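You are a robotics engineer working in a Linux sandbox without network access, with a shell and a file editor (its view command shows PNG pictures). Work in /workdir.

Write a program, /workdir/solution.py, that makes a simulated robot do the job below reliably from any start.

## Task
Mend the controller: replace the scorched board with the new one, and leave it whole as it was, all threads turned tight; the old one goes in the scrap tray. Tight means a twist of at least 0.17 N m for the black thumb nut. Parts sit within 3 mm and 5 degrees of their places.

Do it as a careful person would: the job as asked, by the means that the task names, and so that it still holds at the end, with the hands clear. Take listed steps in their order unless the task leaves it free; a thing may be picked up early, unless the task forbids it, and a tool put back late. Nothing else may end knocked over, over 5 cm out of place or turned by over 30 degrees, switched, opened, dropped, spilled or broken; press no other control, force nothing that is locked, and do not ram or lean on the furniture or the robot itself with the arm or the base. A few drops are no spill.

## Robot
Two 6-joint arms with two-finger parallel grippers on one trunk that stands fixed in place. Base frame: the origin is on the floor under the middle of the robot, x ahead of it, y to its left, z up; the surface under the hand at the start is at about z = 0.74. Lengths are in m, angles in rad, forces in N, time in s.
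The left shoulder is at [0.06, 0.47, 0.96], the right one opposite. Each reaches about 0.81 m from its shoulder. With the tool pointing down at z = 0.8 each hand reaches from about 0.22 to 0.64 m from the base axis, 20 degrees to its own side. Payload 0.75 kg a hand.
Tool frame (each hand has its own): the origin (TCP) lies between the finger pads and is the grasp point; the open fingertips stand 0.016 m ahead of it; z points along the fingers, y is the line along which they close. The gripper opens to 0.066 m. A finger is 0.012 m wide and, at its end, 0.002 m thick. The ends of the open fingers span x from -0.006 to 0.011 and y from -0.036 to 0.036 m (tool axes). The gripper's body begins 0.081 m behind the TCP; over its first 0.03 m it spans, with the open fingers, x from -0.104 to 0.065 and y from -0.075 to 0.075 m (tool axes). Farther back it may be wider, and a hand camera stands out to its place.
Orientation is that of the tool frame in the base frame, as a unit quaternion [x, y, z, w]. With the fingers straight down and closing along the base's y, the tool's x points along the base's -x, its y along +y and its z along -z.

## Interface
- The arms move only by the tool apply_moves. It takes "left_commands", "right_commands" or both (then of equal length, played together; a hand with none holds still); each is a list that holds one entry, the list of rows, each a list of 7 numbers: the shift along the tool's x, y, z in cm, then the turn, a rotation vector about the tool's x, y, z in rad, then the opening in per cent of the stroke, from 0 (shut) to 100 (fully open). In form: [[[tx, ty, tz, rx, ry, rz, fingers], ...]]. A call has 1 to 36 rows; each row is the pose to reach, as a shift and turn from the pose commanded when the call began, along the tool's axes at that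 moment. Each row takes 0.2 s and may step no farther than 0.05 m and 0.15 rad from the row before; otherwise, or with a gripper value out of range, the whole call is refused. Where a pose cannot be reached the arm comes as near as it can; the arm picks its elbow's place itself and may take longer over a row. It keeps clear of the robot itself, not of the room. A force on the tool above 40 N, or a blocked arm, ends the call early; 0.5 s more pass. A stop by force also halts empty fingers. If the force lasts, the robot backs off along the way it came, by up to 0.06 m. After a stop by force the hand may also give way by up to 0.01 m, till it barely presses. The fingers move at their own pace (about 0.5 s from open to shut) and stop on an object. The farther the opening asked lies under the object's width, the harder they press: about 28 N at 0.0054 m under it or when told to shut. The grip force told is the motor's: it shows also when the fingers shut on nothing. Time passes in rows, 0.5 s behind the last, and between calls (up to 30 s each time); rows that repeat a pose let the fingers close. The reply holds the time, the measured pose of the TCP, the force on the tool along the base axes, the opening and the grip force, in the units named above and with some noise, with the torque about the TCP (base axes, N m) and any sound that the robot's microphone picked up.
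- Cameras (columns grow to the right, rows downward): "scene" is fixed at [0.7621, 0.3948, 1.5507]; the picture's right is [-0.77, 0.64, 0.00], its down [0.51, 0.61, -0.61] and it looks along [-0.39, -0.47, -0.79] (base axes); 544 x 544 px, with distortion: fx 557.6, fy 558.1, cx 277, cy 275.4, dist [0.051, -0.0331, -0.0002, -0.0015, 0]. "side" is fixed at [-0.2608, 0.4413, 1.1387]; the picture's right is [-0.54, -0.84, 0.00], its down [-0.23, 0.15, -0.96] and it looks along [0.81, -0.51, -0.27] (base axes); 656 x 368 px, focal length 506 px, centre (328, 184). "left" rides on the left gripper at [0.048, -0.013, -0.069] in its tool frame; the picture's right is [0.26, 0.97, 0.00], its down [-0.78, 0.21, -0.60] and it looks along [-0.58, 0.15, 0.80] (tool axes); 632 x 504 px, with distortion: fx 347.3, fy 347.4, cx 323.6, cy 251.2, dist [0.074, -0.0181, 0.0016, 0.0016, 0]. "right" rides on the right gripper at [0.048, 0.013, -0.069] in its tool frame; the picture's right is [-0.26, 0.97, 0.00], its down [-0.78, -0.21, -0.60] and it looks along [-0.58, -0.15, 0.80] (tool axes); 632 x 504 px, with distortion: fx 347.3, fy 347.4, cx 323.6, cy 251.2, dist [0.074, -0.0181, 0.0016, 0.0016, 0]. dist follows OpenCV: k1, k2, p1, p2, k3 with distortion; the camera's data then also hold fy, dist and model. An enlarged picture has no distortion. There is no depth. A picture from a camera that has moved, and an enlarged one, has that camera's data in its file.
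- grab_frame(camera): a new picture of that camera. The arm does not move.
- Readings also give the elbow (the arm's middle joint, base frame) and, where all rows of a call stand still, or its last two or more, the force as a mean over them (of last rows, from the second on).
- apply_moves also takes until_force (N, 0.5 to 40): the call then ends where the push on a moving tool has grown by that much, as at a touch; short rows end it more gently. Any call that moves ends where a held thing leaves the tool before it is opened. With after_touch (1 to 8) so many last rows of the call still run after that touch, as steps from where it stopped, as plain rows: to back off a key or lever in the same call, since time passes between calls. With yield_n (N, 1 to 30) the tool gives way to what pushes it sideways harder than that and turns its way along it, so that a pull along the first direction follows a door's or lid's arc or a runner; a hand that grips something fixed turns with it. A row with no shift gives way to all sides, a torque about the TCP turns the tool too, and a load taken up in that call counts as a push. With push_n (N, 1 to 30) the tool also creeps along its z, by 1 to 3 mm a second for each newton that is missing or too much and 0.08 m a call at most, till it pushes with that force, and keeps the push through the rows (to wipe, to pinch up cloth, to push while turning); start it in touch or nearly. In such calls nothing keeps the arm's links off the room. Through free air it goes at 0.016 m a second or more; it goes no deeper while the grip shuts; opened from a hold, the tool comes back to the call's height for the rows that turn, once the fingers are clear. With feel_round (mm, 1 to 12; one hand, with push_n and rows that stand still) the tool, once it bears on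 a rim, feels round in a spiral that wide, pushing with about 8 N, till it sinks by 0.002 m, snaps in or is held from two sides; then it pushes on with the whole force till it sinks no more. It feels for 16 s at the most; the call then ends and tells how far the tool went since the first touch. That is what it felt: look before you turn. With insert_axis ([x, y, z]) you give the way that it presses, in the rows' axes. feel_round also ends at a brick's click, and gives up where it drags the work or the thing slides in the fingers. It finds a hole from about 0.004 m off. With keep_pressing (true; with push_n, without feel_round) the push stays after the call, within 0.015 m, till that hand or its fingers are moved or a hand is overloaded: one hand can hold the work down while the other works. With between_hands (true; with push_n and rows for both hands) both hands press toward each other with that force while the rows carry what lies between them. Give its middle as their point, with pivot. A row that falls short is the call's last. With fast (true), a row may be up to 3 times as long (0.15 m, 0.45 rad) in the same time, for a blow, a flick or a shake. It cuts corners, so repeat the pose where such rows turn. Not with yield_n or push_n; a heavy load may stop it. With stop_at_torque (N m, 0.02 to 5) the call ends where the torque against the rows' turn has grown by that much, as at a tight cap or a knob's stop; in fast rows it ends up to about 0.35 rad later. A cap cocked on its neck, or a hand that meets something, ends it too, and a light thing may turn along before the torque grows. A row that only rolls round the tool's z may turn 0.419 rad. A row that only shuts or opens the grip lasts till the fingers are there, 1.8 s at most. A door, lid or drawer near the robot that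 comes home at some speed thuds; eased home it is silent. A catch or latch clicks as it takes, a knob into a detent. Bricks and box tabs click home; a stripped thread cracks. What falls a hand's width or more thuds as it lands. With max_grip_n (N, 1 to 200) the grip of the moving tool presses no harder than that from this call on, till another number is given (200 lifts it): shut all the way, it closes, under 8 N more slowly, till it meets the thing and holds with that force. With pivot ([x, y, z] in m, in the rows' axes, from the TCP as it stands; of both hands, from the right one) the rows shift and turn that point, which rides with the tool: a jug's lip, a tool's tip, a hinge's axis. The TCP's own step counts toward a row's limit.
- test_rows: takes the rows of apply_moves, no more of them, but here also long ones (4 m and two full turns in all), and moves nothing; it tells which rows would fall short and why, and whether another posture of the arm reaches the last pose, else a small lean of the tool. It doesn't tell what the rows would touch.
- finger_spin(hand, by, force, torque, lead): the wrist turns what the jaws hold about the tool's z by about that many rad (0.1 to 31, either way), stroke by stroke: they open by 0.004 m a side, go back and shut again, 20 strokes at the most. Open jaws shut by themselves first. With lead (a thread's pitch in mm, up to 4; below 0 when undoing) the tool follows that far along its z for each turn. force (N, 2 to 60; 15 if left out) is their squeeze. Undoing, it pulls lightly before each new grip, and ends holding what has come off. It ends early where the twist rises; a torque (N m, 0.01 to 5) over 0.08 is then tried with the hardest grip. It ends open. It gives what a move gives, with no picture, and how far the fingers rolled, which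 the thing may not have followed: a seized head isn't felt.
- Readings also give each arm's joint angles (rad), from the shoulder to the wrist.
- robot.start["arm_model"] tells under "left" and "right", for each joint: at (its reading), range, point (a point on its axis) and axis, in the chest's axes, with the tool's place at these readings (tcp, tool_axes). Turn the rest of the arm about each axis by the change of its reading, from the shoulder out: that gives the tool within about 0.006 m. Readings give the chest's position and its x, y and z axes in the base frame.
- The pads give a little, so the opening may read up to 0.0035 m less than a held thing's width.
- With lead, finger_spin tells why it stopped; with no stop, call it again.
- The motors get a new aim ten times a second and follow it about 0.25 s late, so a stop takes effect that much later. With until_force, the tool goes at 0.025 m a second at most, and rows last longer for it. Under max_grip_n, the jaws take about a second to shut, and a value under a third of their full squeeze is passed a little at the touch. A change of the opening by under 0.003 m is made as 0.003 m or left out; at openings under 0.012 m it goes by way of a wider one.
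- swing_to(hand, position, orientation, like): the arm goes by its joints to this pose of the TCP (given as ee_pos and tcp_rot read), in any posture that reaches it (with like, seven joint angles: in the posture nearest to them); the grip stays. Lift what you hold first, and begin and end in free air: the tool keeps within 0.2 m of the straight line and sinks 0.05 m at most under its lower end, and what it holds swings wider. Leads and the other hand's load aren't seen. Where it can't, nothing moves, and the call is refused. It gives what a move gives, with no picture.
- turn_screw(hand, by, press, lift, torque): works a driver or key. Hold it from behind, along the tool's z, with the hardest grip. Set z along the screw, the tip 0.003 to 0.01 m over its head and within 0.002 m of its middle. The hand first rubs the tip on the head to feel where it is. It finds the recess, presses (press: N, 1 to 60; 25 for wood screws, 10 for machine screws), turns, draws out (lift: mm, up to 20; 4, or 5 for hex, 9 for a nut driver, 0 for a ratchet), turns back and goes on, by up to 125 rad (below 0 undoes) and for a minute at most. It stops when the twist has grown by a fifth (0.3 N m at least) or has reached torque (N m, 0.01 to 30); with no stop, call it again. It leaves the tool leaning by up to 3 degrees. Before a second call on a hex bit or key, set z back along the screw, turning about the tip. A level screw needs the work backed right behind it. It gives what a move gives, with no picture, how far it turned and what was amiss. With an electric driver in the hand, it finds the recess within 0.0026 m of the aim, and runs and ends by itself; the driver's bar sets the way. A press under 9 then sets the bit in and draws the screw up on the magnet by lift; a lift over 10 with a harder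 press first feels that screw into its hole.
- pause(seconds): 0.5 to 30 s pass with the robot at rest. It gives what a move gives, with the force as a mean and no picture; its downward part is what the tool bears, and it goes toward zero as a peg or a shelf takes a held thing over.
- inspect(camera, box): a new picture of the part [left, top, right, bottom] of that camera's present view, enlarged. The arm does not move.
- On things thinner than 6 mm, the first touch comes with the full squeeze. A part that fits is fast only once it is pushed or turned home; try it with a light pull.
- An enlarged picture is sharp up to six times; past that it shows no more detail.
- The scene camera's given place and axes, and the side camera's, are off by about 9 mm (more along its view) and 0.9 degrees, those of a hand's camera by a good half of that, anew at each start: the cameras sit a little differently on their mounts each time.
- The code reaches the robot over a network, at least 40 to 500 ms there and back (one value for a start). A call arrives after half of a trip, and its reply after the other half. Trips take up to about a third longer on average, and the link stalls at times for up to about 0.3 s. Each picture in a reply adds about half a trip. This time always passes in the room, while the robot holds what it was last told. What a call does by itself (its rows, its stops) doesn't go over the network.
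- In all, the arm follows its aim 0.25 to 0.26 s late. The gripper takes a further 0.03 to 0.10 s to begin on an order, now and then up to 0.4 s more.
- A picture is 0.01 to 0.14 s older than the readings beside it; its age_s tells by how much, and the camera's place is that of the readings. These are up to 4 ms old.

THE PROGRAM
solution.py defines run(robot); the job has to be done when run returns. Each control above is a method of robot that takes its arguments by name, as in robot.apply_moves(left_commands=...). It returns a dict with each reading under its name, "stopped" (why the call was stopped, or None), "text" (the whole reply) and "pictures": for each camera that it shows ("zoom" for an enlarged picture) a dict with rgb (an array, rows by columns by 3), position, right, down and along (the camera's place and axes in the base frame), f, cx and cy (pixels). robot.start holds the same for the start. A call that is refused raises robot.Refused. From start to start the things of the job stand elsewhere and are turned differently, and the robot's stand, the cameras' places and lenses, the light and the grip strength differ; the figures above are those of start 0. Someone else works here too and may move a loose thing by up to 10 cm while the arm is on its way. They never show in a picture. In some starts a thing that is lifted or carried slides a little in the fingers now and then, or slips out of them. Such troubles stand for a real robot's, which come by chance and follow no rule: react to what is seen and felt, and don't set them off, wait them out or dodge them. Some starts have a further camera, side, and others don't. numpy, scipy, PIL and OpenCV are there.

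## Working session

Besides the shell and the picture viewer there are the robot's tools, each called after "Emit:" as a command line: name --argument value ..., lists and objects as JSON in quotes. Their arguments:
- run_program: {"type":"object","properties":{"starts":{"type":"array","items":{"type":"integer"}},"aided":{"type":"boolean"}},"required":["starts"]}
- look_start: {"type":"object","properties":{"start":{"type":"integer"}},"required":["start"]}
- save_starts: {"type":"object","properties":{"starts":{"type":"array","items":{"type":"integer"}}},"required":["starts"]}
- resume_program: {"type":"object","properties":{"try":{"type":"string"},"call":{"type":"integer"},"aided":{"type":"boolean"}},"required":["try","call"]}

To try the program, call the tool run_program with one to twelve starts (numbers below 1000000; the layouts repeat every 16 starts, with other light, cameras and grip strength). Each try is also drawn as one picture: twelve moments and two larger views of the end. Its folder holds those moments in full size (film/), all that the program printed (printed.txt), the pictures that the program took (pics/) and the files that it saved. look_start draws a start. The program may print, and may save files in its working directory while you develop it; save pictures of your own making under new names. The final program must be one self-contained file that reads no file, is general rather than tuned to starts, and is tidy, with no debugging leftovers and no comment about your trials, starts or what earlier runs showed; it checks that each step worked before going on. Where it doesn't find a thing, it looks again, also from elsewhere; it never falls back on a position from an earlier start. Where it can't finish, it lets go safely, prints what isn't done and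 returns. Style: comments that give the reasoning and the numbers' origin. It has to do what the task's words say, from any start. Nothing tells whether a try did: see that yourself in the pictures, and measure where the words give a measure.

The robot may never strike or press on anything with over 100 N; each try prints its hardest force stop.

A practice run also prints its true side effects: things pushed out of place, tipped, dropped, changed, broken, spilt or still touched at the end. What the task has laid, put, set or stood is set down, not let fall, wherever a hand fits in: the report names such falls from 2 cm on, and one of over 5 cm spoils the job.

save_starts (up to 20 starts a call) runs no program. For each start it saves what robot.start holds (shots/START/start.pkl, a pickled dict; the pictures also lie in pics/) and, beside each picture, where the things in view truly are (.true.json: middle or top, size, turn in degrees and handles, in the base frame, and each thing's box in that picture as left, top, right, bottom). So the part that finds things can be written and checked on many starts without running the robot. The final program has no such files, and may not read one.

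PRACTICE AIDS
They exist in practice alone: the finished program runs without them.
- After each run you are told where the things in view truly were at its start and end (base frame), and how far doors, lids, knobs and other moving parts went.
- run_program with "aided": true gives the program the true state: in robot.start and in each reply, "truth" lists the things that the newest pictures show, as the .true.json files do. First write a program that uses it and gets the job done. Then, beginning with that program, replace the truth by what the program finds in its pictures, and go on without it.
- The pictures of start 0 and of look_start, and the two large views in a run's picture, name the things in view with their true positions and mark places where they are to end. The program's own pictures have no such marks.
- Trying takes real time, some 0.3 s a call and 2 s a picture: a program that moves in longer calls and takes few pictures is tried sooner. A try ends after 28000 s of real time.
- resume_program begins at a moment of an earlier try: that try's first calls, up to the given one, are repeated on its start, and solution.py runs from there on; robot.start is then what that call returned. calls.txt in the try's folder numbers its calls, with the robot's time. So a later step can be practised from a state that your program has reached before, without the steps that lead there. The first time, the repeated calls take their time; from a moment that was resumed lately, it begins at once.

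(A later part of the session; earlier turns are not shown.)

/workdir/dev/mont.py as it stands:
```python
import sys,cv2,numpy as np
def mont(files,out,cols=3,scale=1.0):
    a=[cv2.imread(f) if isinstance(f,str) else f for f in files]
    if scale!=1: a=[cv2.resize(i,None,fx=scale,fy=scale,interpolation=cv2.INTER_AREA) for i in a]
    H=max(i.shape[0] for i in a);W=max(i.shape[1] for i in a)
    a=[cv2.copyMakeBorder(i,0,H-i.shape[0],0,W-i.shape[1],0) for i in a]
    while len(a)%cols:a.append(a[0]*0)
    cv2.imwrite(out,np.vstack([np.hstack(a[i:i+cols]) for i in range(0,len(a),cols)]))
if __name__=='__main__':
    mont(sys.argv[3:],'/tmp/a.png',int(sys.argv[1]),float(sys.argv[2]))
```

```bash
cd /workdir; cat src/c_models.py; cat dev/mk2.sh dev/dbg2.py dev/off.py; sed -n 270,275p src/h_job.py
```

```text
# ---------------------------------------------------------------------------
# The parts, in mm, as measured in enlarged pictures. Each stands on z = 0.
# The controller's x runs along it, and the boards' heat sinks face that way.
# ---------------------------------------------------------------------------

BENCH = 0.74
STUD_X, STUD_TOP = 63.0, 80.5
PLINTH, HOOD_HEIGHT, FAN_HEIGHT = 14.0, 60.0, 14.3
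NUT_RADIUS, NUT_HEIGHT = 10.8, 14.0
SLOTS, SLOT_FLOOR, GUIDE_TOP = (-34.0, -2.0, 30.0), 15.6, 41.6
BOARD_HEIGHT, BOARD_FRONT, BOARD_BACK = 50.0, 9.0, -3.1


def at_mm(x, y, z):
    return pose(np.array([x, y, z]) * MM)


HOOD_SEAT = at_mm(0, 0, PLINTH)
NUT_SEATS = [at_mm(side * STUD_X, 0, PLINTH + HOOD_HEIGHT) for side in (-1, 1)]
BOARD_SEATS = [at_mm(x, 0, SLOT_FLOOR) for x in SLOTS]
REST_SEAT = at_mm(0.4, 0, 7.8) @ pose(turn=rot(EY * 1.5 * DEG))


def finger_shape(width):
    """Both fingers in the tool's axes: wedges whose inner faces spread by 5.5 degrees."""
    shape = Shape()
    for side in (-1, 1):
        def section(back):
            inner = side * (width / MM / 2 + 0.0967 * back)
            outer = inner + side * (2.45 + 0.324 * back)
            far, near, z = -1.35 - 0.35 * back, 8.45 + 0.208 * back, 16 - back
            return [(far, inner, z), (near + 0.6, inner, z), (near, outer, z), (far, outer, z)]
        tip = section(0)
        shape.line(tip[0], tip[1], -side * EY, EZ, -1, step=1)
        shape.line(tip[0], section(62)[0], -side * EY, -EX, -1, step=2)
        shape.line(tip[2], section(36)[2], EX, side * EY, -1, step=1.5)
        shape.hull(tip + section(70))
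    return shape


def nut_shape():
    shape = Shape()
    shape.post(0, 0, NUT_RADIUS, 5.65, NUT_HEIGHT - 0.4, -1, rims=(1, 0))
    shape.ring((0, 0, NUT_HEIGHT), NUT_RADIUS - 0.35, tone=-1, count=32)
    shape.ring((0, 0, NUT_HEIGHT), 3.19, tone=-1, count=12, mark=True)
    return shape


def stud_shape():
    """What stands out of the hood: the hole, the thread and its tapered tip."""
    shape = Shape()
    shape.ring((0, 0, 0), 3.0, tone=-1, count=16, mark=True)
    shape.post(0, 0, 2.5, 0, 4, rims=(0, 0), step=1)
    shape.ring((0, 0, STUD_TOP - PLINTH - HOOD_HEIGHT), 1.65, count=12, mark=True)
    return shape


def hood_shape():
    shape = Shape()
    shape.box((-76, -33, 0), (76, 33, HOOD_HEIGHT), trim=3, upright=0)
    shape.box((-20, -20, HOOD_HEIGHT), (20, 20, HOOD_HEIGHT + FAN_HEIGHT), -1, step=2, trim=3,
              upright=0)
    for side in (-1, 1):
        for slit in range(-6, 7):
            for way in (-1, 1):
                x = 8.1 * slit + 1.2 * way
                shape.line((x, 33 * side, 13), (x, 33 * side, 44.5), side * EY, way * EX, -1, 0.5,
                           step=8, mark=True)
    return shape


def loose_hood_shape():
    shape = hood_shape()
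    for side in (-1, 1):
        shape.ring((side * STUD_X, 0, HOOD_HEIGHT), 3.0, tone=-1, count=16, mark=True)
    return shape


def shut_shape(nuts):
    """The controller under its hood; nuts gives the height (m) of the nut on each stud that has one."""
    shape = Shape().join(hood_shape(), HOOD_SEAT)
    shape.box((-76, -33, 0), (76, 33, PLINTH), trim=3, weight=0.3, skip=("+z",), upright=0)
    for stud, seat in enumerate(NUT_SEATS):
        shape.join(*((nut_shape(), raised(seat, nuts[stud])) if stud in nuts else (stud_shape(), seat)))
    return shape


def board_shape(sink=1):
    """A board on its edge, with the heat sink toward +x; sink is that one's tone."""
    shape = Shape()
    shape.box((-0.8, -23, 0), (0.8, 23, BOARD_HEIGHT), step=2)
    shape.box((0.8, -15.1, 29.5), (2.8, 15.1, BOARD_HEIGHT), sink, step=2, skip=("-x", "+x"))
    for y in 4.78 * np.arange(-3, 4):
        shape.box((2.8, y - 0.76, 29.5), (BOARD_FRONT, y + 0.76, BOARD_HEIGHT), sink, 0.5,
                  skip=("-x", "-z"), trim=0.5)
    for y in (-10, 10):
        shape.box((BOARD_BACK, y - 4.9, 34.2), (-0.8, y + 4.9, 47.9), -1, 0.5, skip=("+x",))
    return shape


def open_shape(boards):
    """The open controller; boards gives the tone of the heat sink in each slot that is filled."""
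    shape = Shape()
    shape.box((-75.7, -32.8, 0), (75.7, 32.8, 13.4), weight=0.3, trim=3, upright=0)
    shape.box((-55, -28.5, PLINTH), (55, 28.5, SLOT_FLOOR), -1, skip=("-z",), upright=0)
    for side in (-1, 1):
        shape.post(STUD_X * side, 0, 4.35, PLINTH, 71, rims=(1, 0))
        shape.post(STUD_X * side, 0, 2.5, 73, STUD_TOP, weight=0.5, rims=(0, 0))
    for slot, x in enumerate(SLOTS):
        shape.box((x - 4.4, -27.4, SLOT_FLOOR), (x + 4.4, 27.4, 24.6), -1, 0.5)
        for y in (-24.05, 24.05):
            shape.box((x - 3.5, y - 3.5, 24.6), (x + 3.5, y + 3.5, GUIDE_TOP), 1, step=1.5, trim=0.7)
        if slot in boards:
            shape.join(board_shape(boards[slot]), BOARD_SEATS[slot])
    return shape


def rest_shape():
    shape = Shape()
    shape.box((-29.8, -34.85, 0), (29.8, 34.85, 7.2), -1, trim=2, upright=0.3)
    shape.box((-9.8, -29, 7.2), (9.8, 29, 21.4), -1, 0.5, skip=("-z",))
    return shape


def tray_shape():
    shape = Shape()
    shape.box((-75, -55, 1), (75, 55, 27), step=4, trim=12, upright=0)
    return shape


def mirrored(*points):
    return [(i * x, j * y, z) for x, y, z in points for i in (-1, 1) for j in (-1, 1)]


def hood_marks(foot):
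    top = foot + HOOD_HEIGHT
    return {"dark": mirrored((17, 17, top + FAN_HEIGHT), (14, 5, top + FAN_HEIGHT), (5, 14, top + FAN_HEIGHT)),
            "sage": mirrored((38, 26, top), (70, 27, top), (42, 8, top))}


SHUT_MARKS = hood_marks(PLINTH)
OPEN_MARKS = {"green": mirrored((50, 24, 16), (50, 10, 16), (18, 8, 16)), "grey": mirrored((68, 25, 14)),
              "yellow": mirrored((STUD_X - 1, 2, 40), (STUD_X + 1, 2, 60))}
REST_MARKS = {"dark": mirrored((25, 30, 7), (25, 10, 7), (8, 31, 7)),
              "grey": mirrored((45, 20, 0), (20, 50, 0))}
TRAY_MARKS = {"yellow": mirrored((68, 48, 26), (68, 15, 26), (25, 48, 26), (25, 15, 4)),
              "grey": mirrored((95, 30, 14), (45, 75, 14))}
NUT_MARKS = {"dark": mirrored((5, 5, 12)), "grey": mirrored((23, 10, 7), (10, 23, 7))}
#!/bin/bash
# usage: mk2.sh [run_dir step [until [extra.py]]]
cd /workdir; R=None; [ -n "$1" ] && [ "$1" != - ] && { R="'/workdir/runs/$1/ck$2.pkl'"; grep -E "=== (step|end) $2 " runs/$1/log.txt; }
( cat src/[a-h]_*.py dev/dbg2.py; echo "RESUME=$R; UNTIL=${3:-None}"; [ -n "$4" ] && cat dev/$4 ) > solution.py; python3 -m py_compile solution.py

import pickle, builtins, io, time, traceback
np.set_printoptions(precision=1, suppress=True, linewidth=250)
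CALLS=[0];SHOT=[0]
def print(*a,**k):
    with open('log.txt','a') as f: builtins.print(*a,file=f,**k)
def tw(p):
    t=to_twist(p) if np.shape(p)==(4,4) else np.array(p)
    return '[%.1f %.1f %.1f | %.1f %.1f %.1f]'%tuple(t*[1e3,1e3,1e3,1/DEG,1/DEG,1/DEG])
def shot(picture,fit,tag):
    im=np.ascontiguousarray(picture.rgb[:,:,::-1])
    if fit is not None and hasattr(fit,'hits') and len(fit.hits)==len(fit.trace.pixels):
        for p,h in zip(fit.trace.pixels,fit.hits): im[int(round(p[1])),int(round(p[0]))]=(0,255,0) if h else (0,0,255)
    SHOT[0]+=1;cv2.imwrite('s%03d_c%d_%s.jpg'%(SHOT[0],CALLS[0],tag.replace(' ','_')),im,[1,92])
class Proxy:
    def __init__(s,r): s.r=r;s.start=r.start;s.Refused=r.Refused;s.t=0
    def __getattr__(s,n):
        def f(**k):
            out=getattr(s.r,n)(**k);CALLS[0]+=1;s.t=out.get('t',s.t)
            if n=='apply_moves':
                if out['stopped']: print('  STOP',CALLS[0],out['stopped'][:150])
                h=[l for l in out['text'].splitlines() if 'heard' in l]
                if h: print('  HEARD',CALLS[0],h)
            return out
        return f
class P(pickle.Pickler):
    def persistent_id(s,o):
        if isinstance(o,Proxy): return 'robot'
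        if isinstance(o,type) and globals().get(o.__name__) is o and o.__module__==Job.__module__: return o.__name__
def checkpoint(job,name):
    with open(name,'wb') as f: P(f).dump((job,CALLS[0]))
def thaw(path,robot):
    class U(pickle.Unpickler):
        def persistent_load(s,i): return robot if i=='robot' else globals()[i]
    job,CALLS[0]=U(open(path,'rb')).load()
    if 'mend' in globals(): mend(job)
    return job
_attempt=Job.attempt
def attempt(job,step,*a,**k):
    n=job.__dict__.get('step_no',0);checkpoint(job,'ck%d.pkl'%n);print('=== step',n,job.steps()[n][0],'call',CALLS[0],'t',job.robot.t,'cpu %.0f'%time.process_time())
    _attempt(job,step,*a,**k);job.step_no=n+1
Job.attempt=attempt
def run(robot):
    robot=Proxy(robot)
    job=thaw(RESUME,robot) if RESUME else Job(robot)
    try:
        for name,step in job.steps()[job.__dict__.get('step_no',0):UNTIL]: job.attempt(step)
        checkpoint(job,'ck%d.pkl'%job.step_no);print('=== end',job.step_no,'call',CALLS[0],'t',robot.t)
        if 'extra' in globals(): extra(job)
    except Exception: print(traceback.format_exc()[-900:]);builtins.print('FAILED at step',job.__dict__.get('step_no',0))
import sys,pickle,json,glob,os,builtins
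sys.path.insert(0,'/workdir/dev')
from mont import mont
_dv=open('/workdir/dev/dv.py').read()
for f in sorted(glob.glob('/workdir/src/[a-h]_*.py')): exec(compile(open(f).read(),f,'exec'))
exec(_dv[_dv.index('def load'):_dv.index("exec(open('/workdir/dev/dbg.py')")])
np.set_printoptions(precision=3, suppress=True, linewidth=200)
def tw(p):
    t=to_twist(p) if np.shape(p)==(4,4) else np.array(p)
    return '[%.1f %.1f %.1f | %.1f %.1f %.1f]'%tuple(t*[1e3,1e3,1e3,1/DEG,1/DEG,1/DEG])
def shot(*a): pass
def thaw(run,n):
    class U(pickle.Unpickler):
        def persistent_load(s,i): return None if i=='robot' else globals()[i]
    return U(open('/workdir/runs/%s/ck%d.pkl'%(run,n),'rb')).load()[0]
def photo_of(job,f,width):
    p=load(f);hand=job.left if 'left' in os.path.basename(f) else job.right
    p.hand=hand;p.angles=hand.chain.solve(p.told@inv(hand.mount),hand.angles);p.angles[5]=wrap(p.angles[5])
    p.fingers=Shape().join(finger_shape(width),hand.eye).solids
    return p
            raise Upset("the nut isn't seen on its stud")
        return False

    def undo_nut(self, stud):
        hand, nut = self.right, self.nuts[stud]
        if stud in self.nuts_on:
```

```bash
cd /workdir; sed -n '/=== step 11/,$p' runs/035_start59/log.txt | cut -c1-170 | head -90; ls runs/035_start59/ | grep -E "c3[4-9][0-9]" | head -40
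```

```text
=== step 11 tighten the left nut call 340 t 612.8 cpu 45
  see r left nut 0.79/42 [-0.5 0.2 0.4 | -0.0 -0.1 0.0] chi 0
  stage 0.070 miss 1.5 [-1.1 -0.7 -1.4 | -0.2 0.2 -0.0]
  see r left nut 0.82/44 [-0.4 0.1 0.3 | 0.2 0.1 0.0] chi 0
  stage 0.020 miss 1.4 [-0.2 -1.4 -0.1 | -0.1 -0.1 0.1]
  see r left nut 0.79/44 [-0.2 -0.2 0.1 | 0.1 0.5 0.1] chi 0
  stage 0.000 miss 0.7 [-0.7 -0.3 -0.0 | -0.1 -0.1 0.1]
  clasp r 0.0208 13.6
  grasp left nut 0.66/36 [0.4 -0.1 -0.2 | -0.1 1.8 -0.0] w 0.0208
  grasp left nut 0.73/40 [0.4 -0.1 -0.2 | 0.1 1.8 -0.0] w 0.0208
  see r controller 0.75/163 [-0.4 0.1 0.3 | 0.4 0.2 0.3] chi 2
  grasp left nut 0.79/42 [0.2 -0.1 1.9 | -0.1 1.3 0.0] w 0.0208
  see r controller 0.79/69 [1.0 2.6 -0.3 | 0.4 -0.2 0.3] chi 3
  stage 0.019 miss 1.5 [0.3 -0.2 2.5 | -0.4 0.9 0.1]
  grasp left nut 0.79/41 [0.2 -0.1 2.0 | -0.1 1.2 0.0] w 0.0207
  see r controller 0.73/105 [-5.1 0.2 -0.0 | 0.2 -0.3 -0.1] chi 11
  stage 0.010 miss 4.9 [-1.9 4.4 1.0 | 0.5 -0.1 0.1]
  grasp left nut 0.80/41 [0.2 -0.1 1.9 | -0.1 1.2 -0.0] w 0.0207
  see r controller 0.72/99 [-1.8 0.0 0.4 | 0.0 -0.5 -0.1] chi 6
  stage 0.010 miss 2.8 [-1.6 2.3 0.5 | 0.2 0.1 0.3]
  grasp left nut 0.81/41 [0.2 -0.1 1.9 | -0.1 1.1 -0.0] w 0.0207
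  see r controller 0.71/95 [-1.2 0.2 0.7 | 0.1 -0.6 -0.0] chi 3
  stage 0.010 miss 2.2 [-1.9 1.1 -0.3 | -0.0 -0.0 0.1]
  grasp left nut 0.82/42 [0.2 -0.1 1.9 | -0.1 1.2 -0.0] w 0.0207
  see r controller 0.81/94 [2.9 0.1 1.0 | 0.0 -0.9 -0.0] chi 0
  stage 0.010 miss 1.7 [-1.4 1.0 -0.1 | -0.0 0.2 0.3]
  gauge 0.69/100 0.77/41 [-3.1 0.7 8.3 | -0.0 -0.1 0.0] hand 10.3 count 9.0 [-0.1 -0.1 -3. ]
  HEARD 382 ['heard: thud']
  see r controller 0.52/88 [7.5 -0.3 0.3 | -0.1 -0.9 0.0] chi 5
  stage 0.000 miss 4.7 [-0.9 -4.5 -1.2 | -0.5 0.1 -0.0]
  see r controller 0.55/103 [2.8 0.2 0.6 | 0.0 -0.7 0.0] chi 3
  stage 0.000 miss 0.9 [-0.4 -0.7 -0.1 | -0.2 0.1 0.0]
  wind 5.57 M 0.00 w 0.0000 F 18 [ 1.4  0.4 -0.3]
Trying again, since the fingers missed the nut.
  see r controller 0.61/174 [-0.6 -2.0 -0.3 | 0.1 0.1 0.2] chi 2
  stage 0.050 miss 4.9 [-0.7 2.4 7.0 | 0.7 -0.3 0.0]
  see r controller 0.56/139 [0.3 -0.3 0.0 | 0.0 -0.1 -0.0] chi 1
  stage 0.020 miss 1.3 [-1.2 0.6 -0.0 | 0.0 -0.0 0.0]
  MISS r controller 0.47/75
Trying again, since the controller isn't where it was.
  see r controller 0.75/392 [-0.3 -0.7 0.5 | 0.0 -0.1 -0.2] chi 0
  see r controller 0.62/186 [0.1 0.8 -0.8 | 0.2 -0.0 0.2] chi 2
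  stage 0.050 miss 0.8 [-0.7 -0.5 -0.2 | 0.3 -0.1 0.2]
  see r controller 0.62/159 [0.6 0.0 0.4 | -0.0 -0.2 -0.1] chi 2
  stage 0.020 miss 0.6 [0.1 0.5 -0.5 | 0.0 0.1 -0.0]
  MISS r controller 0.50/79
Trying again, since the controller isn't where it was.
  see r controller 0.74/388 [0.1 -0.8 0.4 | 0.0 -0.2 -0.2] chi 0
  see r controller 0.60/176 [0.0 0.8 0.1 | 0.1 -0.0 0.1] chi 1
  stage 0.050 miss 2.1 [-0.1 -0.2 3.5 | 0.4 -0.4 0.1]
  see r controller 0.59/153 [0.2 0.6 -0.2 | 0.1 -0.0 -0.0] chi 1
  stage 0.020 miss 1.8 [-0.0 1.1 -2.3 | -0.0 0.1 0.1]
  MISS r controller 0.55/91
Trying again, since the controller isn't where it was.
  see r controller 0.76/395 [0.6 -1.0 -0.3 | -0.1 -0.3 -0.2] chi 0
  see r controller 0.58/158 [-0.8 -0.9 1.0 | -0.8 0.2 0.1] chi 8
  stage 0.050 miss 3.4 [1.7 2.2 3.4 | 0.5 0.0 -0.1]
  see r controller 0.57/128 [0.2 -0.3 -0.1 | -0.5 0.0 0.0] chi 3
  stage 0.020 miss 1.1 [-0.0 -0.9 1.1 | -0.0 0.1 -0.0]
  MISS r controller 0.45/70
Trying again, since the controller isn't where it was.
  see r controller 0.76/397 [0.2 1.5 0.1 | 0.5 -0.2 -0.2] chi 1
  see r controller 0.58/122 [0.5 0.4 -0.7 | 0.4 -0.1 0.2] chi 1
  stage 0.050 miss 3.3 [-2.9 1.5 1.1 | 0.3 -0.2 0.3]
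  see r controller 0.62/169 [0.3 0.3 -0.3 | 0.1 -0.1 -0.2] chi 1
  stage 0.020 miss 1.7 [1.1 0.0 -2.3 | -0.2 0.0 -0.1]
  MISS r controller 0.48/85
tion.py", line 1998, in attempt
    _attempt(job,step,*a,**k);job.step_no=n+1
    ~~~~~~~~^^^^^^^^^^^^^^^^^
  File "solution.py", line 1953, in attempt
    return step()
  File "solution.py", line 1920, in <lambda>
    ("tighten the left nut", lambda: self.fit_nut(0)),
                                     ~~~~~~~~~~~~^^^
  File "solution.py", line 1892, in fit_nut
    self.wind_back(stud, -SWING)
    ~~~~~~~~~~~~~~^^^^^^^^^^^^^^
  File "solution.py", line 1615, in wind_back
    self.close_in(hand, self.controller, self.over_nut(stud, self.nuts_on[stud]), [(0, 0.001)])
    ~~~~~~~~~~~~~^^^^^^^^^^^^^^^^^^^^^^^^^^^^^^^^^^^^^^^^^^^^^^^^^^^^^^^^^^^^^^^^^^^^^^^^^^^^^^
  File "solution.py", line 1329, in close_in
    fit = self.track(hand, thing)
  File "solution.py", line 1315, in track
    raise Upset(f"the {thing.name} isn't where it was")
<run_path>.Upset: the controller isn't where it was

s096_c340_controller.jpg
s097_c343_left_nut.jpg
s098_c346_left_nut.jpg
s099_c348_left_nut.jpg
s100_c351_grasp.jpg
s101_c354_grasp.jpg
s102_c354_controller.jpg
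s103_c358_grasp.jpg
s104_c358_controller.jpg
s105_c362_grasp.jpg
s106_c362_controller.jpg
s107_c367_grasp.jpg
s108_c367_controller.jpg
s109_c372_grasp.jpg
s110_c372_controller.jpg
s111_c376_grasp.jpg
s112_c376_controller.jpg
s113_c380_gauge.jpg
s114_c385_controller.jpg
s115_c387_controller.jpg
s116_c395_controller.jpg
s117_c397_controller.jpg
```

```bash
cd /workdir; sed -n '/=== step 11/,$p' runs/035_start53/log.txt | cut -c1-170 | head -70; ls runs/035_start53/ | grep -E "c3[0-9][0-9]" | head -40
```

```text
=== step 11 tighten the left nut call 306 t 678.8 cpu 41
  see r left nut 0.78/42 [-0.4 1.0 0.1 | 0.0 0.1 0.0] chi 0
  stage 0.070 miss 0.8 [-0.3 0.7 -0.3 | 0.1 -0.0 -0.1]
  see r left nut 0.76/41 [-0.1 0.3 -0.8 | 0.2 0.5 0.0] chi 0
  stage 0.020 miss 1.4 [-1.2 -0.5 -0.5 | 0.1 0.2 0.1]
  see r left nut 0.77/44 [-0.4 0.3 -0.5 | 0.4 1.3 -0.1] chi 0
  stage 0.000 miss 1.1 [-0.5 -0.9 -0.1 | 0.0 -0.1 0.0]
  see r left nut 0.76/44 [-0.1 0.0 0.0 | 0.2 1.1 -0.0] chi 0
  stage 0.000 miss 0.8 [-0.5 -0.5 0.7 | -0.1 -0.0 -0.1]
  clasp r 0.0213 13.5
  grasp left nut 0.75/43 [0.2 -0.2 -0.8 | 0.0 1.5 -0.0] w 0.0213
  grasp left nut 0.79/46 [0.1 -0.2 -0.6 | 0.0 1.4 -0.0] w 0.0213
  see r controller 0.70/190 [0.0 0.8 0.9 | 0.4 0.2 0.0] chi 1
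  grasp left nut 0.79/44 [0.3 -0.2 -0.9 | 0.0 0.7 0.0] w 0.0213
  see r controller 0.78/115 [-0.9 -0.8 0.5 | 0.2 -0.4 0.2] chi 2
  stage 0.019 miss 1.2 [-0.2 0.8 1.4 | 0.6 -0.7 0.2]
  grasp left nut 0.78/43 [0.3 -0.2 -0.9 | -0.0 0.9 0.0] w 0.0213
  see r controller 0.79/95 [-0.1 -0.1 0.1 | 0.1 -0.3 0.1] chi 0
  stage 0.010 miss 1.1 [0.8 -0.7 0.5 | 0.0 0.2 -0.1]
  grasp left nut 0.78/43 [0.3 -0.2 -1.0 | -0.1 1.0 -0.0] w 0.0213
  see r controller 0.78/90 [0.2 0.3 0.1 | 0.0 -0.4 0.1] chi 1
  stage 0.010 miss 1.3 [1.2 -0.3 0.1 | 0.1 0.1 -0.0]
  grasp left nut 0.80/44 [0.1 -0.2 -0.9 | -0.1 1.0 0.0] w 0.0213
  see r controller 0.79/100 [-0.3 -0.1 0.3 | 0.2 -0.1 0.1] chi 2
  stage 0.010 miss 1.4 [1.4 -0.1 0.5 | 0.0 -0.1 -0.1]
  grasp left nut 0.75/41 [0.1 -0.2 -1.0 | -0.1 1.0 -0.0] w 0.0213
  see r controller 0.79/96 [-0.1 -0.1 0.2 | 0.1 -0.2 0.1] chi 1
  stage 0.010 miss 1.8 [1.3 -1.2 -0.5 | -0.2 -0.1 0.0]
  gauge 0.55/106 0.61/32 [-0.4 0.1 6.8 | 0.0 0.1 0.0] hand 5.1 count 9.0 [ 1.1  0.2 -7.5]
  MISS r controller 0.54/82
  MISS r controller 0.46/60
  MISS r controller 0.38/92
Trying again, since the nut isn't seen on its stud.
  grasp left nut 0.51/26 [-1.9 -0.4 3.6 | -0.1 0.2 -0.0] w 0.0213
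  MISS r controller 0.51/133
Trying again, since the controller isn't where it was.
  STOP 370 stopped in row 5 (right hand): the held thing left the tool; the commanded pose is now the measured one
Trying again, since the right hand was stopped in row 5 (right hand): the held thing left the tool; the commanded pose is now the measured one.
DROP left nut [289.1 -21.2 959.2 | 1.9 -1.2 16.0]
  MISS r controller 0.54/274
  see r controller 0.74/332 [-0.1 0.0 -0.7 | 0.1 0.7 0.0] chi 0
  MISS r left nut 0.00/0
  MISS r left nut 0.00/0
  MISS r left nut 0.64/12
  MISS r left nut 0.00/0
  MISS r left nut 0.00/0
Trying again, since the left nut isn't found.
  MISS r left nut 0.00/0
  MISS r left nut 0.92/12
  MISS r left nut 0.62/12
  MISS r left nut 0.00/0
  MISS r left nut 0.00/0
Trying again, since the left nut isn't found.
  MISS r left nut 0.00/0
  MISS r left nut 0.00/0
  see r left nut 0.67/13 [-16.2 -39.3 31.8 | -0.1 0.0 0.6] chi 3
                                           ~~~~~~~~~~~^^^^^^
  File "solution.py", line 1998, in attempt
    _attempt(job,step,*a,**k);job.step_no=n+1
    ~~~~~~~~^^^^^^^^^^^^^^^^^
  File "solution.py", line 1953, in attempt
    return step()
  File "solution.py", line 1920, in <lambda>
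    ("tighten the left nut", lambda: self.fit_nut(0)),
                                     ~~~~~~~~~~~~^^^
  File "solution.py", line 1890, in fit_nut
    self.start_nut(stud)
    ~~~~~~~~~~~~~~^^^^^^
  File "solution.py", line 1864, in start_nut
    self.reach_for(hand, nut, grips, ROUND_NUT, [(0.07, 0.006), (0.02, 0.0012), (0, 0.0007)])
s084_c306_controller.jpg
s085_c309_left_nut.jpg
s086_c311_left_nut.jpg
s087_c313_left_nut.jpg
s088_c319_left_nut.jpg
s089_c322_grasp.jpg
s090_c325_grasp.jpg
s091_c325_controller.jpg
s092_c329_grasp.jpg
s093_c329_controller.jpg
s094_c334_grasp.jpg
s095_c334_controller.jpg
s096_c336_grasp.jpg
s097_c336_controller.jpg
s098_c342_grasp.jpg
s099_c342_controller.jpg
s100_c346_grasp.jpg
s101_c346_controller.jpg
s102_c350_gauge.jpg
s103_c352_MISS.jpg
s104_c355_MISS.jpg
s105_c358_MISS.jpg
s106_c366_grasp.jpg
s107_c366_MISS.jpg
s108_c376_MISS.jpg
s109_c376_controller.jpg
s110_c378_MISS.jpg
s111_c380_MISS.jpg
s112_c382_MISS.jpg
s113_c384_MISS.jpg
s114_c386_MISS.jpg
s115_c390_MISS.jpg
s116_c392_MISS.jpg
s117_c394_MISS.jpg
s118_c396_MISS.jpg
s119_c398_MISS.jpg
```

```bash
cd /workdir/runs/035_start59; python3 ../../dev/mont.py 3 0.85 s102* s104* s106* s108* s112* s113*; cp /tmp/a.png /tmp/b.png; cd ../035_start53; python3 ../../dev/mont.py 3 0.85 s093* s101* s102* s103* s105* s106*
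```

```text
(no output)
```

View /tmp/b.png

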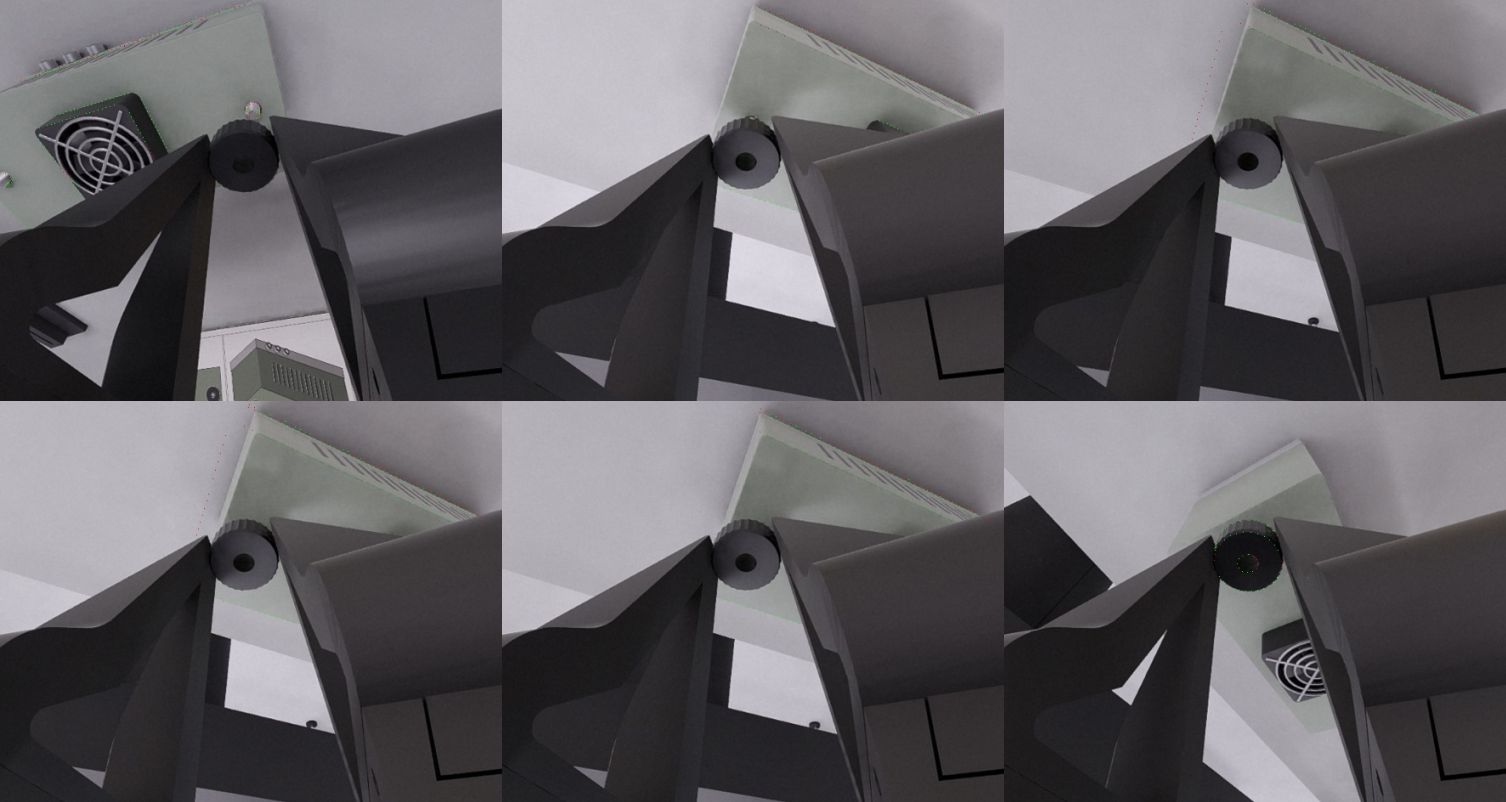

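View /tmp/a.png

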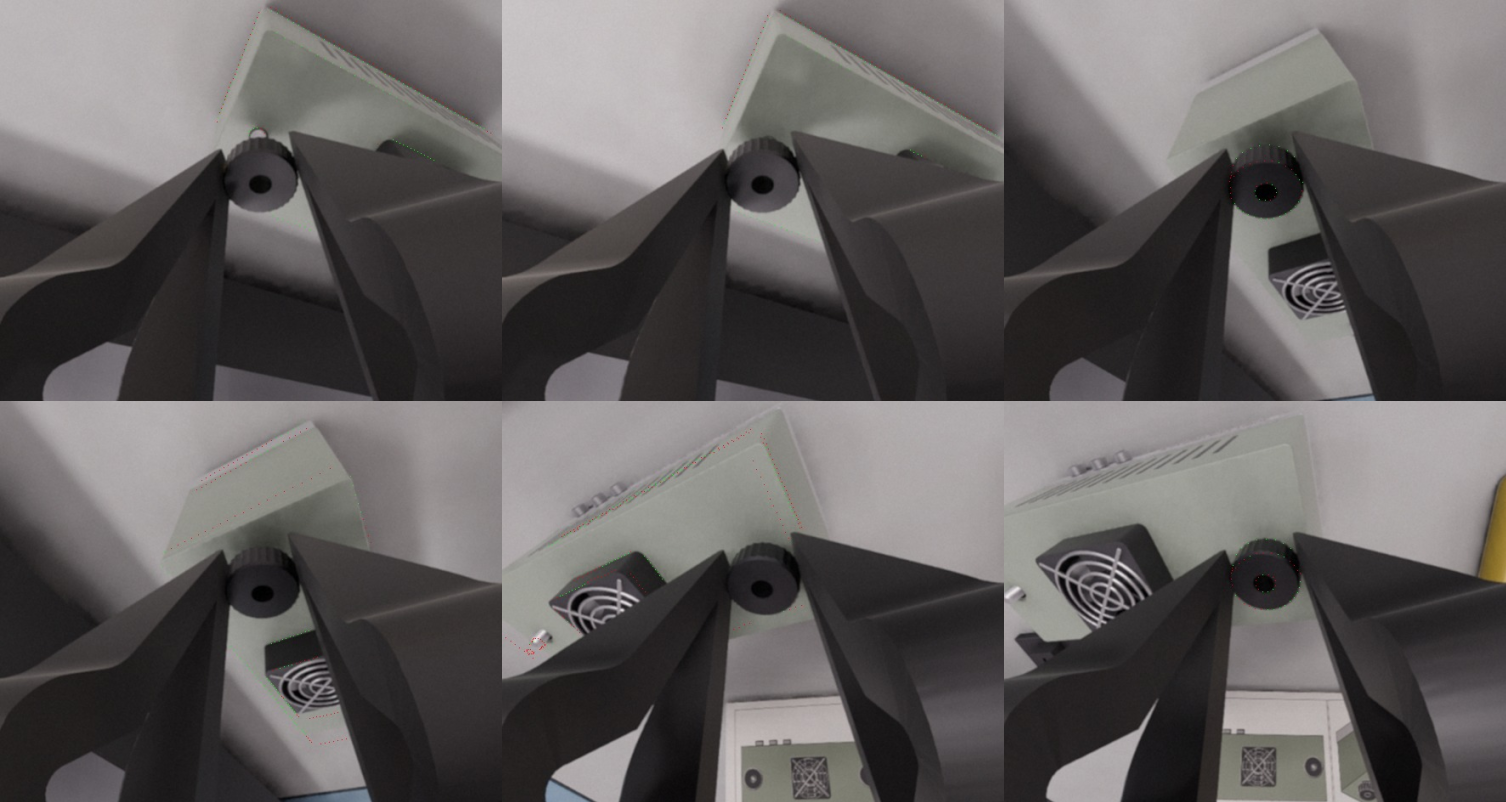

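```bash
cd /workdir; for r in runs/032_* runs/035_*; do echo "## $r"; awk '/=== step 1[12]/{p=1;print substr($0,1,14)} /=== step 13/{p=0} p&&/grasp/{g=1;next} p&&/see r controller/&&g{printf "   %s %s %s %s;", $4,$5,$6,$7; g=0} p&&/gauge/{print "\n  " $2,$3,$4,$5,$6,"hand",$12,$NF} p&&/wind/{n=n+$2} p&&/Trying/{print substr($0,1,80)} p&&/gauge/&&n>0{print "   turns",n/6.283;n=0}' $r/log.txt | cut -c1-220 | head -14; done 2>/dev/null | head -150
```

```text
## runs/032_start48
=== step 11 ti
   0.84/230 [-0.6 0.0 0.9;   0.80/157 [-0.1 0.7 0.3;   0.83/165 [-0.0 -0.1 -0.6;   0.84/169 [-0.0 0.1 -0.2;   0.85/164 [0.2 0.0 -0.3;   0.83/165 [-0.2 0.1 -0.1;
  0.87/134 0.78/40 [0.4 -0.5 5.0 hand 9000.0 -6.1]

  0.85/62 0.75/41 [-0.4 -0.1 -0.1 hand 0.0 0.4]
   turns 5.20929
=== step 12 ti
   0.88/168 [-0.2 -0.7 -0.0;   0.75/131 [-0.3 0.9 0.2;   0.81/139 [-0.1 0.5 0.2;
  0.71/52 0.76/39 [1.1 0.0 5.9 hand 9000.0 ]

  0.85/248 0.84/47 [-0.2 -0.4 -0.3 hand 0.0 0.8]
   turns 5.22362
## runs/032_start49
## runs/032_start50
=== step 11 ti
   0.76/123 [-0.6 0.4 1.3;   0.81/149 [-2.7 2.0 0.6;   0.82/148 [-0.4 -0.3 -0.0;   0.81/137 [-0.3 -0.1 -0.2;   0.83/144 [-0.4 0.1 -0.4;   0.83/141 [-0.4 0.3 -0.4;   0.80/131 [-0.2 -0.2 -0.2;
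  0.78/93 0.15/7 [0.2 0.1 2.1 hand 9000.0 ]

  0.88/52 0.81/44 [-0.6 -0.0 0.2 hand 0.0 -0.3]
   turns 5.17269
=== step 12 ti
Trying again, since the right nut has moved.
   0.86/127 [-0.4 -0.5 1.9;   0.78/138 [-1.5 2.2 0.7;   0.78/155 [-0.0 0.2 0.2;   0.74/152 [-0.0 0.2 -0.2;   0.72/152 [0.1 -0.0 -0.1;   0.78/161 [0.3 0.2 -0.2;
  0.65/59 0.80/42 [-0.2 -0.3 5.0 hand 9000.0 -7.6]

  0.63/64 0.56/30 [-0.7 0.5 -0.4 hand 0.0 0.5]
   turns 5.265
## runs/032_start51
=== step 11 ti
   0.81/140 [0.2 -1.1 -0.6;   0.85/37 [0.8 -1.9 9.3;   0.66/52 [0.5 6.7 -6.9;   0.87/67 [-0.3 -2.2 10.3;Trying again, since the controller isn't where it was.
   0.83/185 [-0.9 3.6 -5.7;   0.83/31 [0.5 1.0 3.2;   0.77/103 [0.7 -4.4 -5.4;   0.87/48 [-0.5 0.8 0.3;Trying again, since the controller isn't where it was.
   0.79/152 [-0.2 2.1 2.2;   0.85/132 [0.6 -2.7 5.7;Trying again, since the controller isn't where it was.
   0.86/201 [-0.3 4.0 -5.4;   0.73/77 [0.2 -2.6 9.1;   0.77/35 [3.2 1.0 -8.7;   0.75/97 [0.8 -5.5 -8.8;   0.73/39 [4.5 -0.9 9.0;   1.00/16 [-2.8 -0.3 0.1;   0.99/52 [-2.0 -0.2 -0.2;   0.68/40 [0.7 -0.3 -0.1;   0.86/39 [0
  0.63/103 0.18/9 [-0.1 -0.1 3.5 hand 9000.0 -3.2]
Trying again, since the controller isn't where it was.
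## runs/032_start52
=== step 11 ti
   0.84/188 [-0.4 0.3 1.2;   0.80/111 [-0.5 1.2 0.4;   0.81/113 [-0.2 0.0 0.2;   0.80/125 [0.1 0.1 0.0;   0.81/138 [1.4 0.2 0.0;   0.81/127 [-0.5 0.9 0.5;   0.78/127 [-0.1 0.3 0.0;
  0.77/139 0.86/47 [-0.0 0.2 4.3 hand 9000.0 -6.2]

  0.89/40 0.76/41 [-0.7 -0.1 0.3 hand 0.0 -0.1]
   turns 5.2841
=== step 12 ti
   0.87/143 [-1.1 -0.7 0.3;   0.91/115 [0.8 1.3 0.0;   0.83/104 [-0.5 0.4 0.2;   0.84/106 [-0.3 0.4 0.1;   0.85/107 [-0.3 0.3 0.0;   0.83/105 [0.0 -0.1 0.0;
  0.97/39 0.80/43 [0.3 -0.1 5.2 hand 9000.0 -7.9]

  0.77/194 0.74/41 [-0.4 -0.1 -0.2 hand 0.0 0.3]
   turns 5.21407
## runs/032_start53
## runs/032_start54
## runs/032_start55
=== step 11 ti
   0.84/212 [0.2 0.7 0.4;   0.83/164 [-2.0 -0.1 -0.1;   0.86/167 [-0.6 -0.3 -0.1;   0.85/166 [-0.3 -0.2 -0.3;   0.83/160 [-1.0 -0.2 -0.2;   0.84/156 [-0.7 0.4 -0.4;   0.84/161 [-1.6 -0.2 -0.5;   0.82/149 [-0.6 -0.7 -0.4;
  0.87/138 0.87/50 [0.1 -0.1 5.0 hand 9000.0 -5.8]

  0.84/64 0.82/45 [0.2 0.1 -0.0 hand 0.0 ]
   turns 5.20611
=== step 12 ti
   0.87/162 [-0.5 -2.2 -0.5;   0.77/181 [-1.8 -0.0 0.6;   0.79/185 [-0.3 0.1 0.1;   0.75/178 [-0.5 0.1 -0.3;   0.79/188 [-0.2 -0.2 -0.1;   0.73/174 [-0.5 0.1 -0.0;
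  0.69/90 0.89/49 [0.4 -0.4 5.6 hand 9000.0 -7.2]

  0.89/200 0.77/46 [0.1 -0.2 -0.8 hand 0.0 0.1]
   turns 5.23317
## runs/035_start51
=== step 11 ti
   0.71/146 [-0.2 0.6 0.4;   0.79/79 [0.3 -0.7 0.5;   0.88/54 [-0.1 -0.2 0.1;   0.88/57 [0.2 -0.1 0.1;
  0.76/154 0.71/36 [0.4 -0.4 4.6 hand 4.8 -7.6]

  0.94/29 0.81/45 [-0.3 -0.3 -0.0 hand 1.7 0.1]
   turns 5.1711
=== step 12 ti
   0.88/109 [0.3 1.7 -0.3;   0.91/106 [0.9 -0.7 -0.0;   0.88/89 [-0.2 -0.3 -0.0;   0.88/89 [-0.3 -0.2 -0.2;   0.90/90 [-0.1 -0.1 0.0;   0.90/91 [0.1 -0.3 0.0;
  0.68/39 0.87/48 [-0.4 6.4 15.3 hand 15.7 -8.8]
   0.86/103 [5.2 0.4 0.2;   0.78/92 [-0.2 -0.1 0.1;   0.76/97 [-0.5 0.1 0.1;   0.88/106 [-0.4 -0.1 0.2;   0.90/94 [-0.2 0.0 -0.2;   0.89/96 [-0.2 -0.0 0.1;   0.89/92 [-0.4 -0.0 -0.0;   0.90/91 [-0.4 0.1 0.1;
  0.94/50 0.85/44 [-0.1 -0.2 5.1 hand 8.5 -7.7]

  0.87/260 0.64/35 [0.2 -0.2 -0.1 hand 1.2 -0.3]
   turns 5.27455
## runs/035_start53
=== step 11 ti
   0.70/190 [0.0 0.8 0.9;   0.78/115 [-0.9 -0.8 0.5;   0.79/95 [-0.1 -0.1 0.1;   0.78/90 [0.2 0.3 0.1;   0.79/100 [-0.3 -0.1 0.3;   0.79/96 [-0.1 -0.1 0.2;
  0.55/106 0.61/32 [-0.4 0.1 6.8 hand 5.1 -7.5]
Trying again, since the nut isn't seen on its stud.
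Trying again, since the controller isn't where it was.
Trying again, since the right hand was stopped in row 5 (right hand): the held t
   0.74/332 [-0.1 0.0 -0.7;Trying again, since the left nut isn't found.
Trying again, since the left nut isn't found.
## runs/035_start59
=== step 11 ti
   0.75/163 [-0.4 0.1 0.3;   0.79/69 [1.0 2.6 -0.3;   0.73/105 [-5.1 0.2 -0.0;   0.72/99 [-1.8 0.0 0.4;   0.71/95 [-1.2 0.2 0.7;   0.81/94 [2.9 0.1 1.0;
  0.69/100 0.77/41 [-3.1 0.7 8.3 hand 10.3 ]
Trying again, since the fingers missed the nut.
Trying again, since the controller isn't where it was.
Trying again, since the controller isn't where it was.
Trying again, since the controller isn't where it was.
Trying again, since the controller isn't where it was.
## runs/035_start60
=== step 11 ti
   0.75/220 [0.8 0.3 0.2;   0.78/167 [-1.3 2.4 0.2;   0.81/148 [-0.1 0.2 -1.2;   0.83/151 [-0.4 0.3 -0.7;
  0.91/111 0.82/46 [0.1 -0.9 3.9 hand 3.5 -7.5]

  0.79/61 0.72/39 [-0.3 0.4 1.0 hand -0.7 -0.2]
   turns 5.22839
=== step 12 ti
   0.76/180 [-1.3 -0.2 0.3;   0.68/204 [-0.8 2.2 0.3;   0.68/172 [-1.2 0.6 0.0;
  0.55/56 0.83/44 [2.7 -0.2 5.1 hand 5.6 -8.7]

  0.63/78 0.51/32 [-0.5 -0.1 1.3 hand -0.7 -0.2]
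   turns 5.23317
```

```bash
cd /workdir; for r in runs/03[235]_*; do echo "$(basename $r) $(grep -h HEARD $r/log.txt | sed 's/.*heard: //; s/.\]//' | tr '\n' ',') | $(grep -h '  gauge' $r/log.txt | head -2 | awk '{printf "%s %s %s %s %s F%s;", $2,$3,$4,$5,$6,$NF}') | $(grep -h '  hood' $r/log.txt | tail -1 | cut -c8-24) $(grep -h '  push' $r/log.txt | tail -1 | cut -c8-26)"; done; grep -h -A4 "  hold" runs/035_start51/log.txt | head; grep -h "  pull" runs/035_start5[139]/log.txt | cut -c1-150
```

```text
032_start48 pop,snap, | 0.74/135 0.64/32 [0.8 -0.5 11.2 F];0.75/137 0.81/45 [0.4 -0.3 11.7 F-2.6]; | [-0.1 0.8 -0.2 |  16 [-0.6 0.5 -0.4 |
032_start49 pop,snap, | 0.81/105 0.79/41 [-0.4 0.2 11.9 F-2.1];0.84/146 0.82/48 [-1.1 0.4 12.0 F-1.8]; |  16 [-0.0 0.1 0.5 | 
032_start50 pop,snap, | 0.73/125 0.88/47 [-0.5 -0.1 14.2 F];0.71/154 0.81/45 [0.0 -0.5 11.5 F-2.5]; | [0.1 0.8 1.0 | 0. 16 [-1.1 0.6 -0.4 |
032_start51 pop,snap, | 0.77/93 0.18/9 [0.0 0.0 15.4 F-2.8];0.87/87 0.67/34 [0.4 -0.9 11.6 F-3.7]; | [-0.0 -0.0 -1.1 | 16 [-0.3 0.1 -0.2 |
032_start52 pop,snap, | 0.78/86 0.81/44 [0.8 -0.2 7.5 F-2.8];0.78/86 0.85/44 [0.8 -0.2 10.8 F-2.3]; | [0.1 0.2 0.9 | 0. 16 [-0.6 0.2 0.5 | 
032_start53  |  |  
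032_start54  |  |  
032_start55 pop,snap, | 0.83/161 0.83/48 [-0.6 0.7 12.8 F-1.8];0.83/218 0.91/47 [0.1 -0.6 9.6 F-2.9]; | [0.3 0.4 -0.3 | 0 21 [0.1 -0.1 -0.5 |
033_start49 pop,snap, | 0.77/105 0.83/40 [-0.2 -0.2 11.7 F-2.8];0.76/126 0.73/39 [0.4 -0.5 10.4 F-2.8]; | [0.5 0.4 -0.2 | 0 16 [-0.1 0.5 0.6 | 
033_start51 thud, thud, thud, | 0.73/93 0.16/8 [-0.1 -0.2 4.5 F-1.9];0.70/91 0.18/9 [-0.0 -0.2 2.6 F-2.9]; |  
033_start53 pop,snap, | 0.66/85 0.16/7 [-0.0 -0.1 6.4 F-2.5];0.75/96 0.19/8 [0.1 0.1 4.6 F-2.9]; | [-0.2 0.0 0.2 | 0 16 [-0.8 0.1 0.3 | 
033_start54 pop,snap, | 0.81/136 0.80/45 [-0.5 0.5 12.3 F-2.8];0.86/162 0.75/40 [-0.3 -0.2 13.0 F-2.2]; | [0.1 0.5 0.0 | 0. 10 [-0.2 -0.1 0.1 |
033_start56 pop,snap, | 0.80/89 0.46/23 [-0.2 -1.1 11.5 F-2.7];0.65/107 0.80/46 [0.6 0.1 11.1 F-3.1]; | [0.5 -0.1 -0.2 |  10 [-0.5 0.4 0.6 | 
033_start57 pop,snap, | 0.77/86 0.70/34 [0.2 -0.2 13.1 F-2.7];0.84/117 0.67/34 [-0.1 -0.3 12.6 F]; | [0.5 0.4 -0.7 | - 16 [-0.1 -0.1 -0.1 
033_start58 pop,snap, | 0.73/94 0.74/39 [1.1 -0.1 10.9 F-3.2];0.76/111 0.72/38 [0.5 -0.8 11.2 F-2.7]; | [-0.3 1.1 1.0 | 0 21 [-0.6 0.3 -0.8 |
033_start59  | 0.70/73 0.84/47 [0.7 0.7 19.8 F-3.1];0.91/130 0.79/44 [0.6 -0.1 8.1 F-2.9]; |  
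033_start60 pop,snap, | 0.73/139 0.89/46 [-0.9 0.0 10.2 F-2.8];0.66/188 0.81/47 [-0.7 -0.3 11.0 F]; | [0.0 -0.3 -0.4 |  16 [-0.7 0.2 -0.1 |
033_start61 pop,snap, | 0.78/87 0.76/37 [0.9 -0.1 10.5 F-2.9];0.82/127 0.63/30 [0.2 -0.3 10.7 F]; | [0.4 -0.2 -2.7 |  10 [0.1 -0.3 0.3 | 
033_start62 pop,snap, | 0.67/137 0.81/44 [-0.2 0.2 13.8 F-2.5];0.79/149 0.83/45 [-0.8 0.1 11.6 F-2.8]; | [-0.1 0.0 -1.0 |  16 [-0.1 0.1 0.8 | 
033_start63 pop,snap, | 0.80/145 0.76/41 [-0.1 0.2 11.8 F-2.9];0.85/160 0.80/45 [-0.4 0.7 11.7 F-2.9]; | [-0.2 0.0 0.4 | 0 16 [-0.3 0.1 0.3 | 
035_start51 pop,snap, | 0.79/40 0.74/38 [0.9 -0.5 11.0 F-2.1];0.86/92 0.72/38 [-0.1 -0.6 11.1 F-2.9]; | [0.4 -0.1 -1.0 |  16 [-0.5 0.4 -0.2 |
035_start53 pop,snap, | 0.72/89 0.74/37 [1.0 -0.6 11.7 F-2.7];0.83/128 0.77/40 [0.3 -0.6 10.9 F-2.9]; | [0.2 0.0 0.2 | 0. 16 [-0.7 0.3 0.3 | 
035_start59 pop,snap,thud, | 0.75/60 0.80/44 [1.9 -0.2 9.4 F-2.9];0.94/142 0.81/44 [0.3 -0.1 12.7 F-3.3]; | [0.1 -0.2 -1.1 |  16 [-0.0 0.0 0.1 | 
035_start60 pop,snap, | 0.81/148 0.83/46 [-0.3 -0.2 9.2 F];0.66/181 0.85/47 [-0.6 -0.0 8.9 F-3.1]; | [0.3 -0.1 -0.8 |  16 [-1.0 0.1 0.0 | 
  hold [0.3 1.7 9.5] [0.2 -0.1 0.6 | 0.1 -0.1 -0.0]
  see l controller 0.76/382 [-0.2 0.8 0.1 | 0.4 -0.1 0.2] chi 1
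  stage 0.040 miss 1.2 [-1.1 0.2 -0.9 | 0.1 -0.0 -0.0]
  see l controller 0.76/383 [0.1 0.0 0.0 | 0.2 -0.1 0.0] chi 1
  stage 0.018 miss 0.8 [-0.5 -0.6 -0.2 | -0.2 0.0 0.1]
  pull 0.008 [-0.3 -0.2 4.4 | 0.3 0.2 -0.1] [ 0.7 -2.2 -5.1] 0.0451 heard: pop | [ 0.   1.5 10.7] [0.3 -0.0 0.5 | 0.1 -0.2 0.1]
  pull 0.016 [-0.6 0.5 11.5 | 0.6 -0.1 -0.2] [ 2.9 -6.1 -4.5] 0.0451 heard: pop | [ 0.1  1.2 10.1] [0.3 -0.0 0.5 | 0.1 -0.3 0.1]
  pull 0.026 [-0.5 0.9 21.7 | 0.5 0.2 0.0] [-0.3  0.4 -3.4] 0.0451 heard: pop | [ 0.1  0.5 10.4] [0.3 -0.0 0.5 | 0.1 -0.3 0.1]
  pull 0.036 [0.4 0.6 32.5 | 0.4 0.1 -0.0] [ 0.2 -0.3 -3.3] 0.0451 heard: pop | [ 0.   0.8 11.2] [0.3 0.1 0.5 | 0.1 -0.3 0.1]
  pull 0.008 [0.5 -0.1 5.6 | -0.0 0.1 0.1] [ 1.8 -3.  -3.8] 0.0451 heard: pop | [ 0.3  1.3 10.5] [-1.3 0.0 0.1 | 0.1 -0.3 0.1]
  pull 0.016 [0.5 0.1 14.7 | -0.0 0.0 0.1] [-0.7  0.8 -3. ] 0.0451 heard: pop | [ 0.2  1.1 10.5] [-1.3 0.1 0.1 | 0.1 -0.4 0.1]
  pull 0.026 [0.4 -0.4 25.7 | -0.1 -0.1 -0.0] [ 0.8 -0.1 -2.9] 0.0451 heard: pop | [ 0.1  1.3 10.5] [-1.3 0.1 0.1 | 0.1 -0.4 0.1]
  pull 0.036 [0.4 -0.2 34.5 | -0.0 -0.1 0.0] [ 0.   0.4 -3.3] 0.0451 heard: pop | [ 0.1  1.2 10.9] [-1.3 0.1 0.1 | 0.1 -0.4 0.1]
  pull 0.008 [-0.3 0.4 0.2 | 0.1 0.1 -0.0] [ 2.8 -5.3 -5.1] 0.0451 heard: pop | [ 1.1  1.6 10.2] [0.9 0.1 0.1 | -0.3 0.0 0.2]
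  pull 0.016 [-0.3 0.6 3.9 | 0.3 0.2 -0.1] [ 4.  -7.5 -8.5] 0.0451 heard: pop | [ 0.3  1.3 11.6] [1.0 -0.1 0.0 | -0.4 0.0 0.2]
  pull 0.026 [0.4 0.9 15.4 | 0.7 0.2 0.0] [ 3.7 -6.2 -3.9] 0.0451 heard: pop | [ 1.3  1.  10. ] [0.8 0.1 0.1 | -0.3 0.0 0.2]
  pull 0.036 [-0.1 1.4 26.5 | 0.9 0.4 0.1] [ 1.2 -1.2 -2.9] 0.0451 heard: pop | [ 0.7  1.3 10.2] [0.9 0.0 0.2 | -0.3 -0.0 0.2]
```

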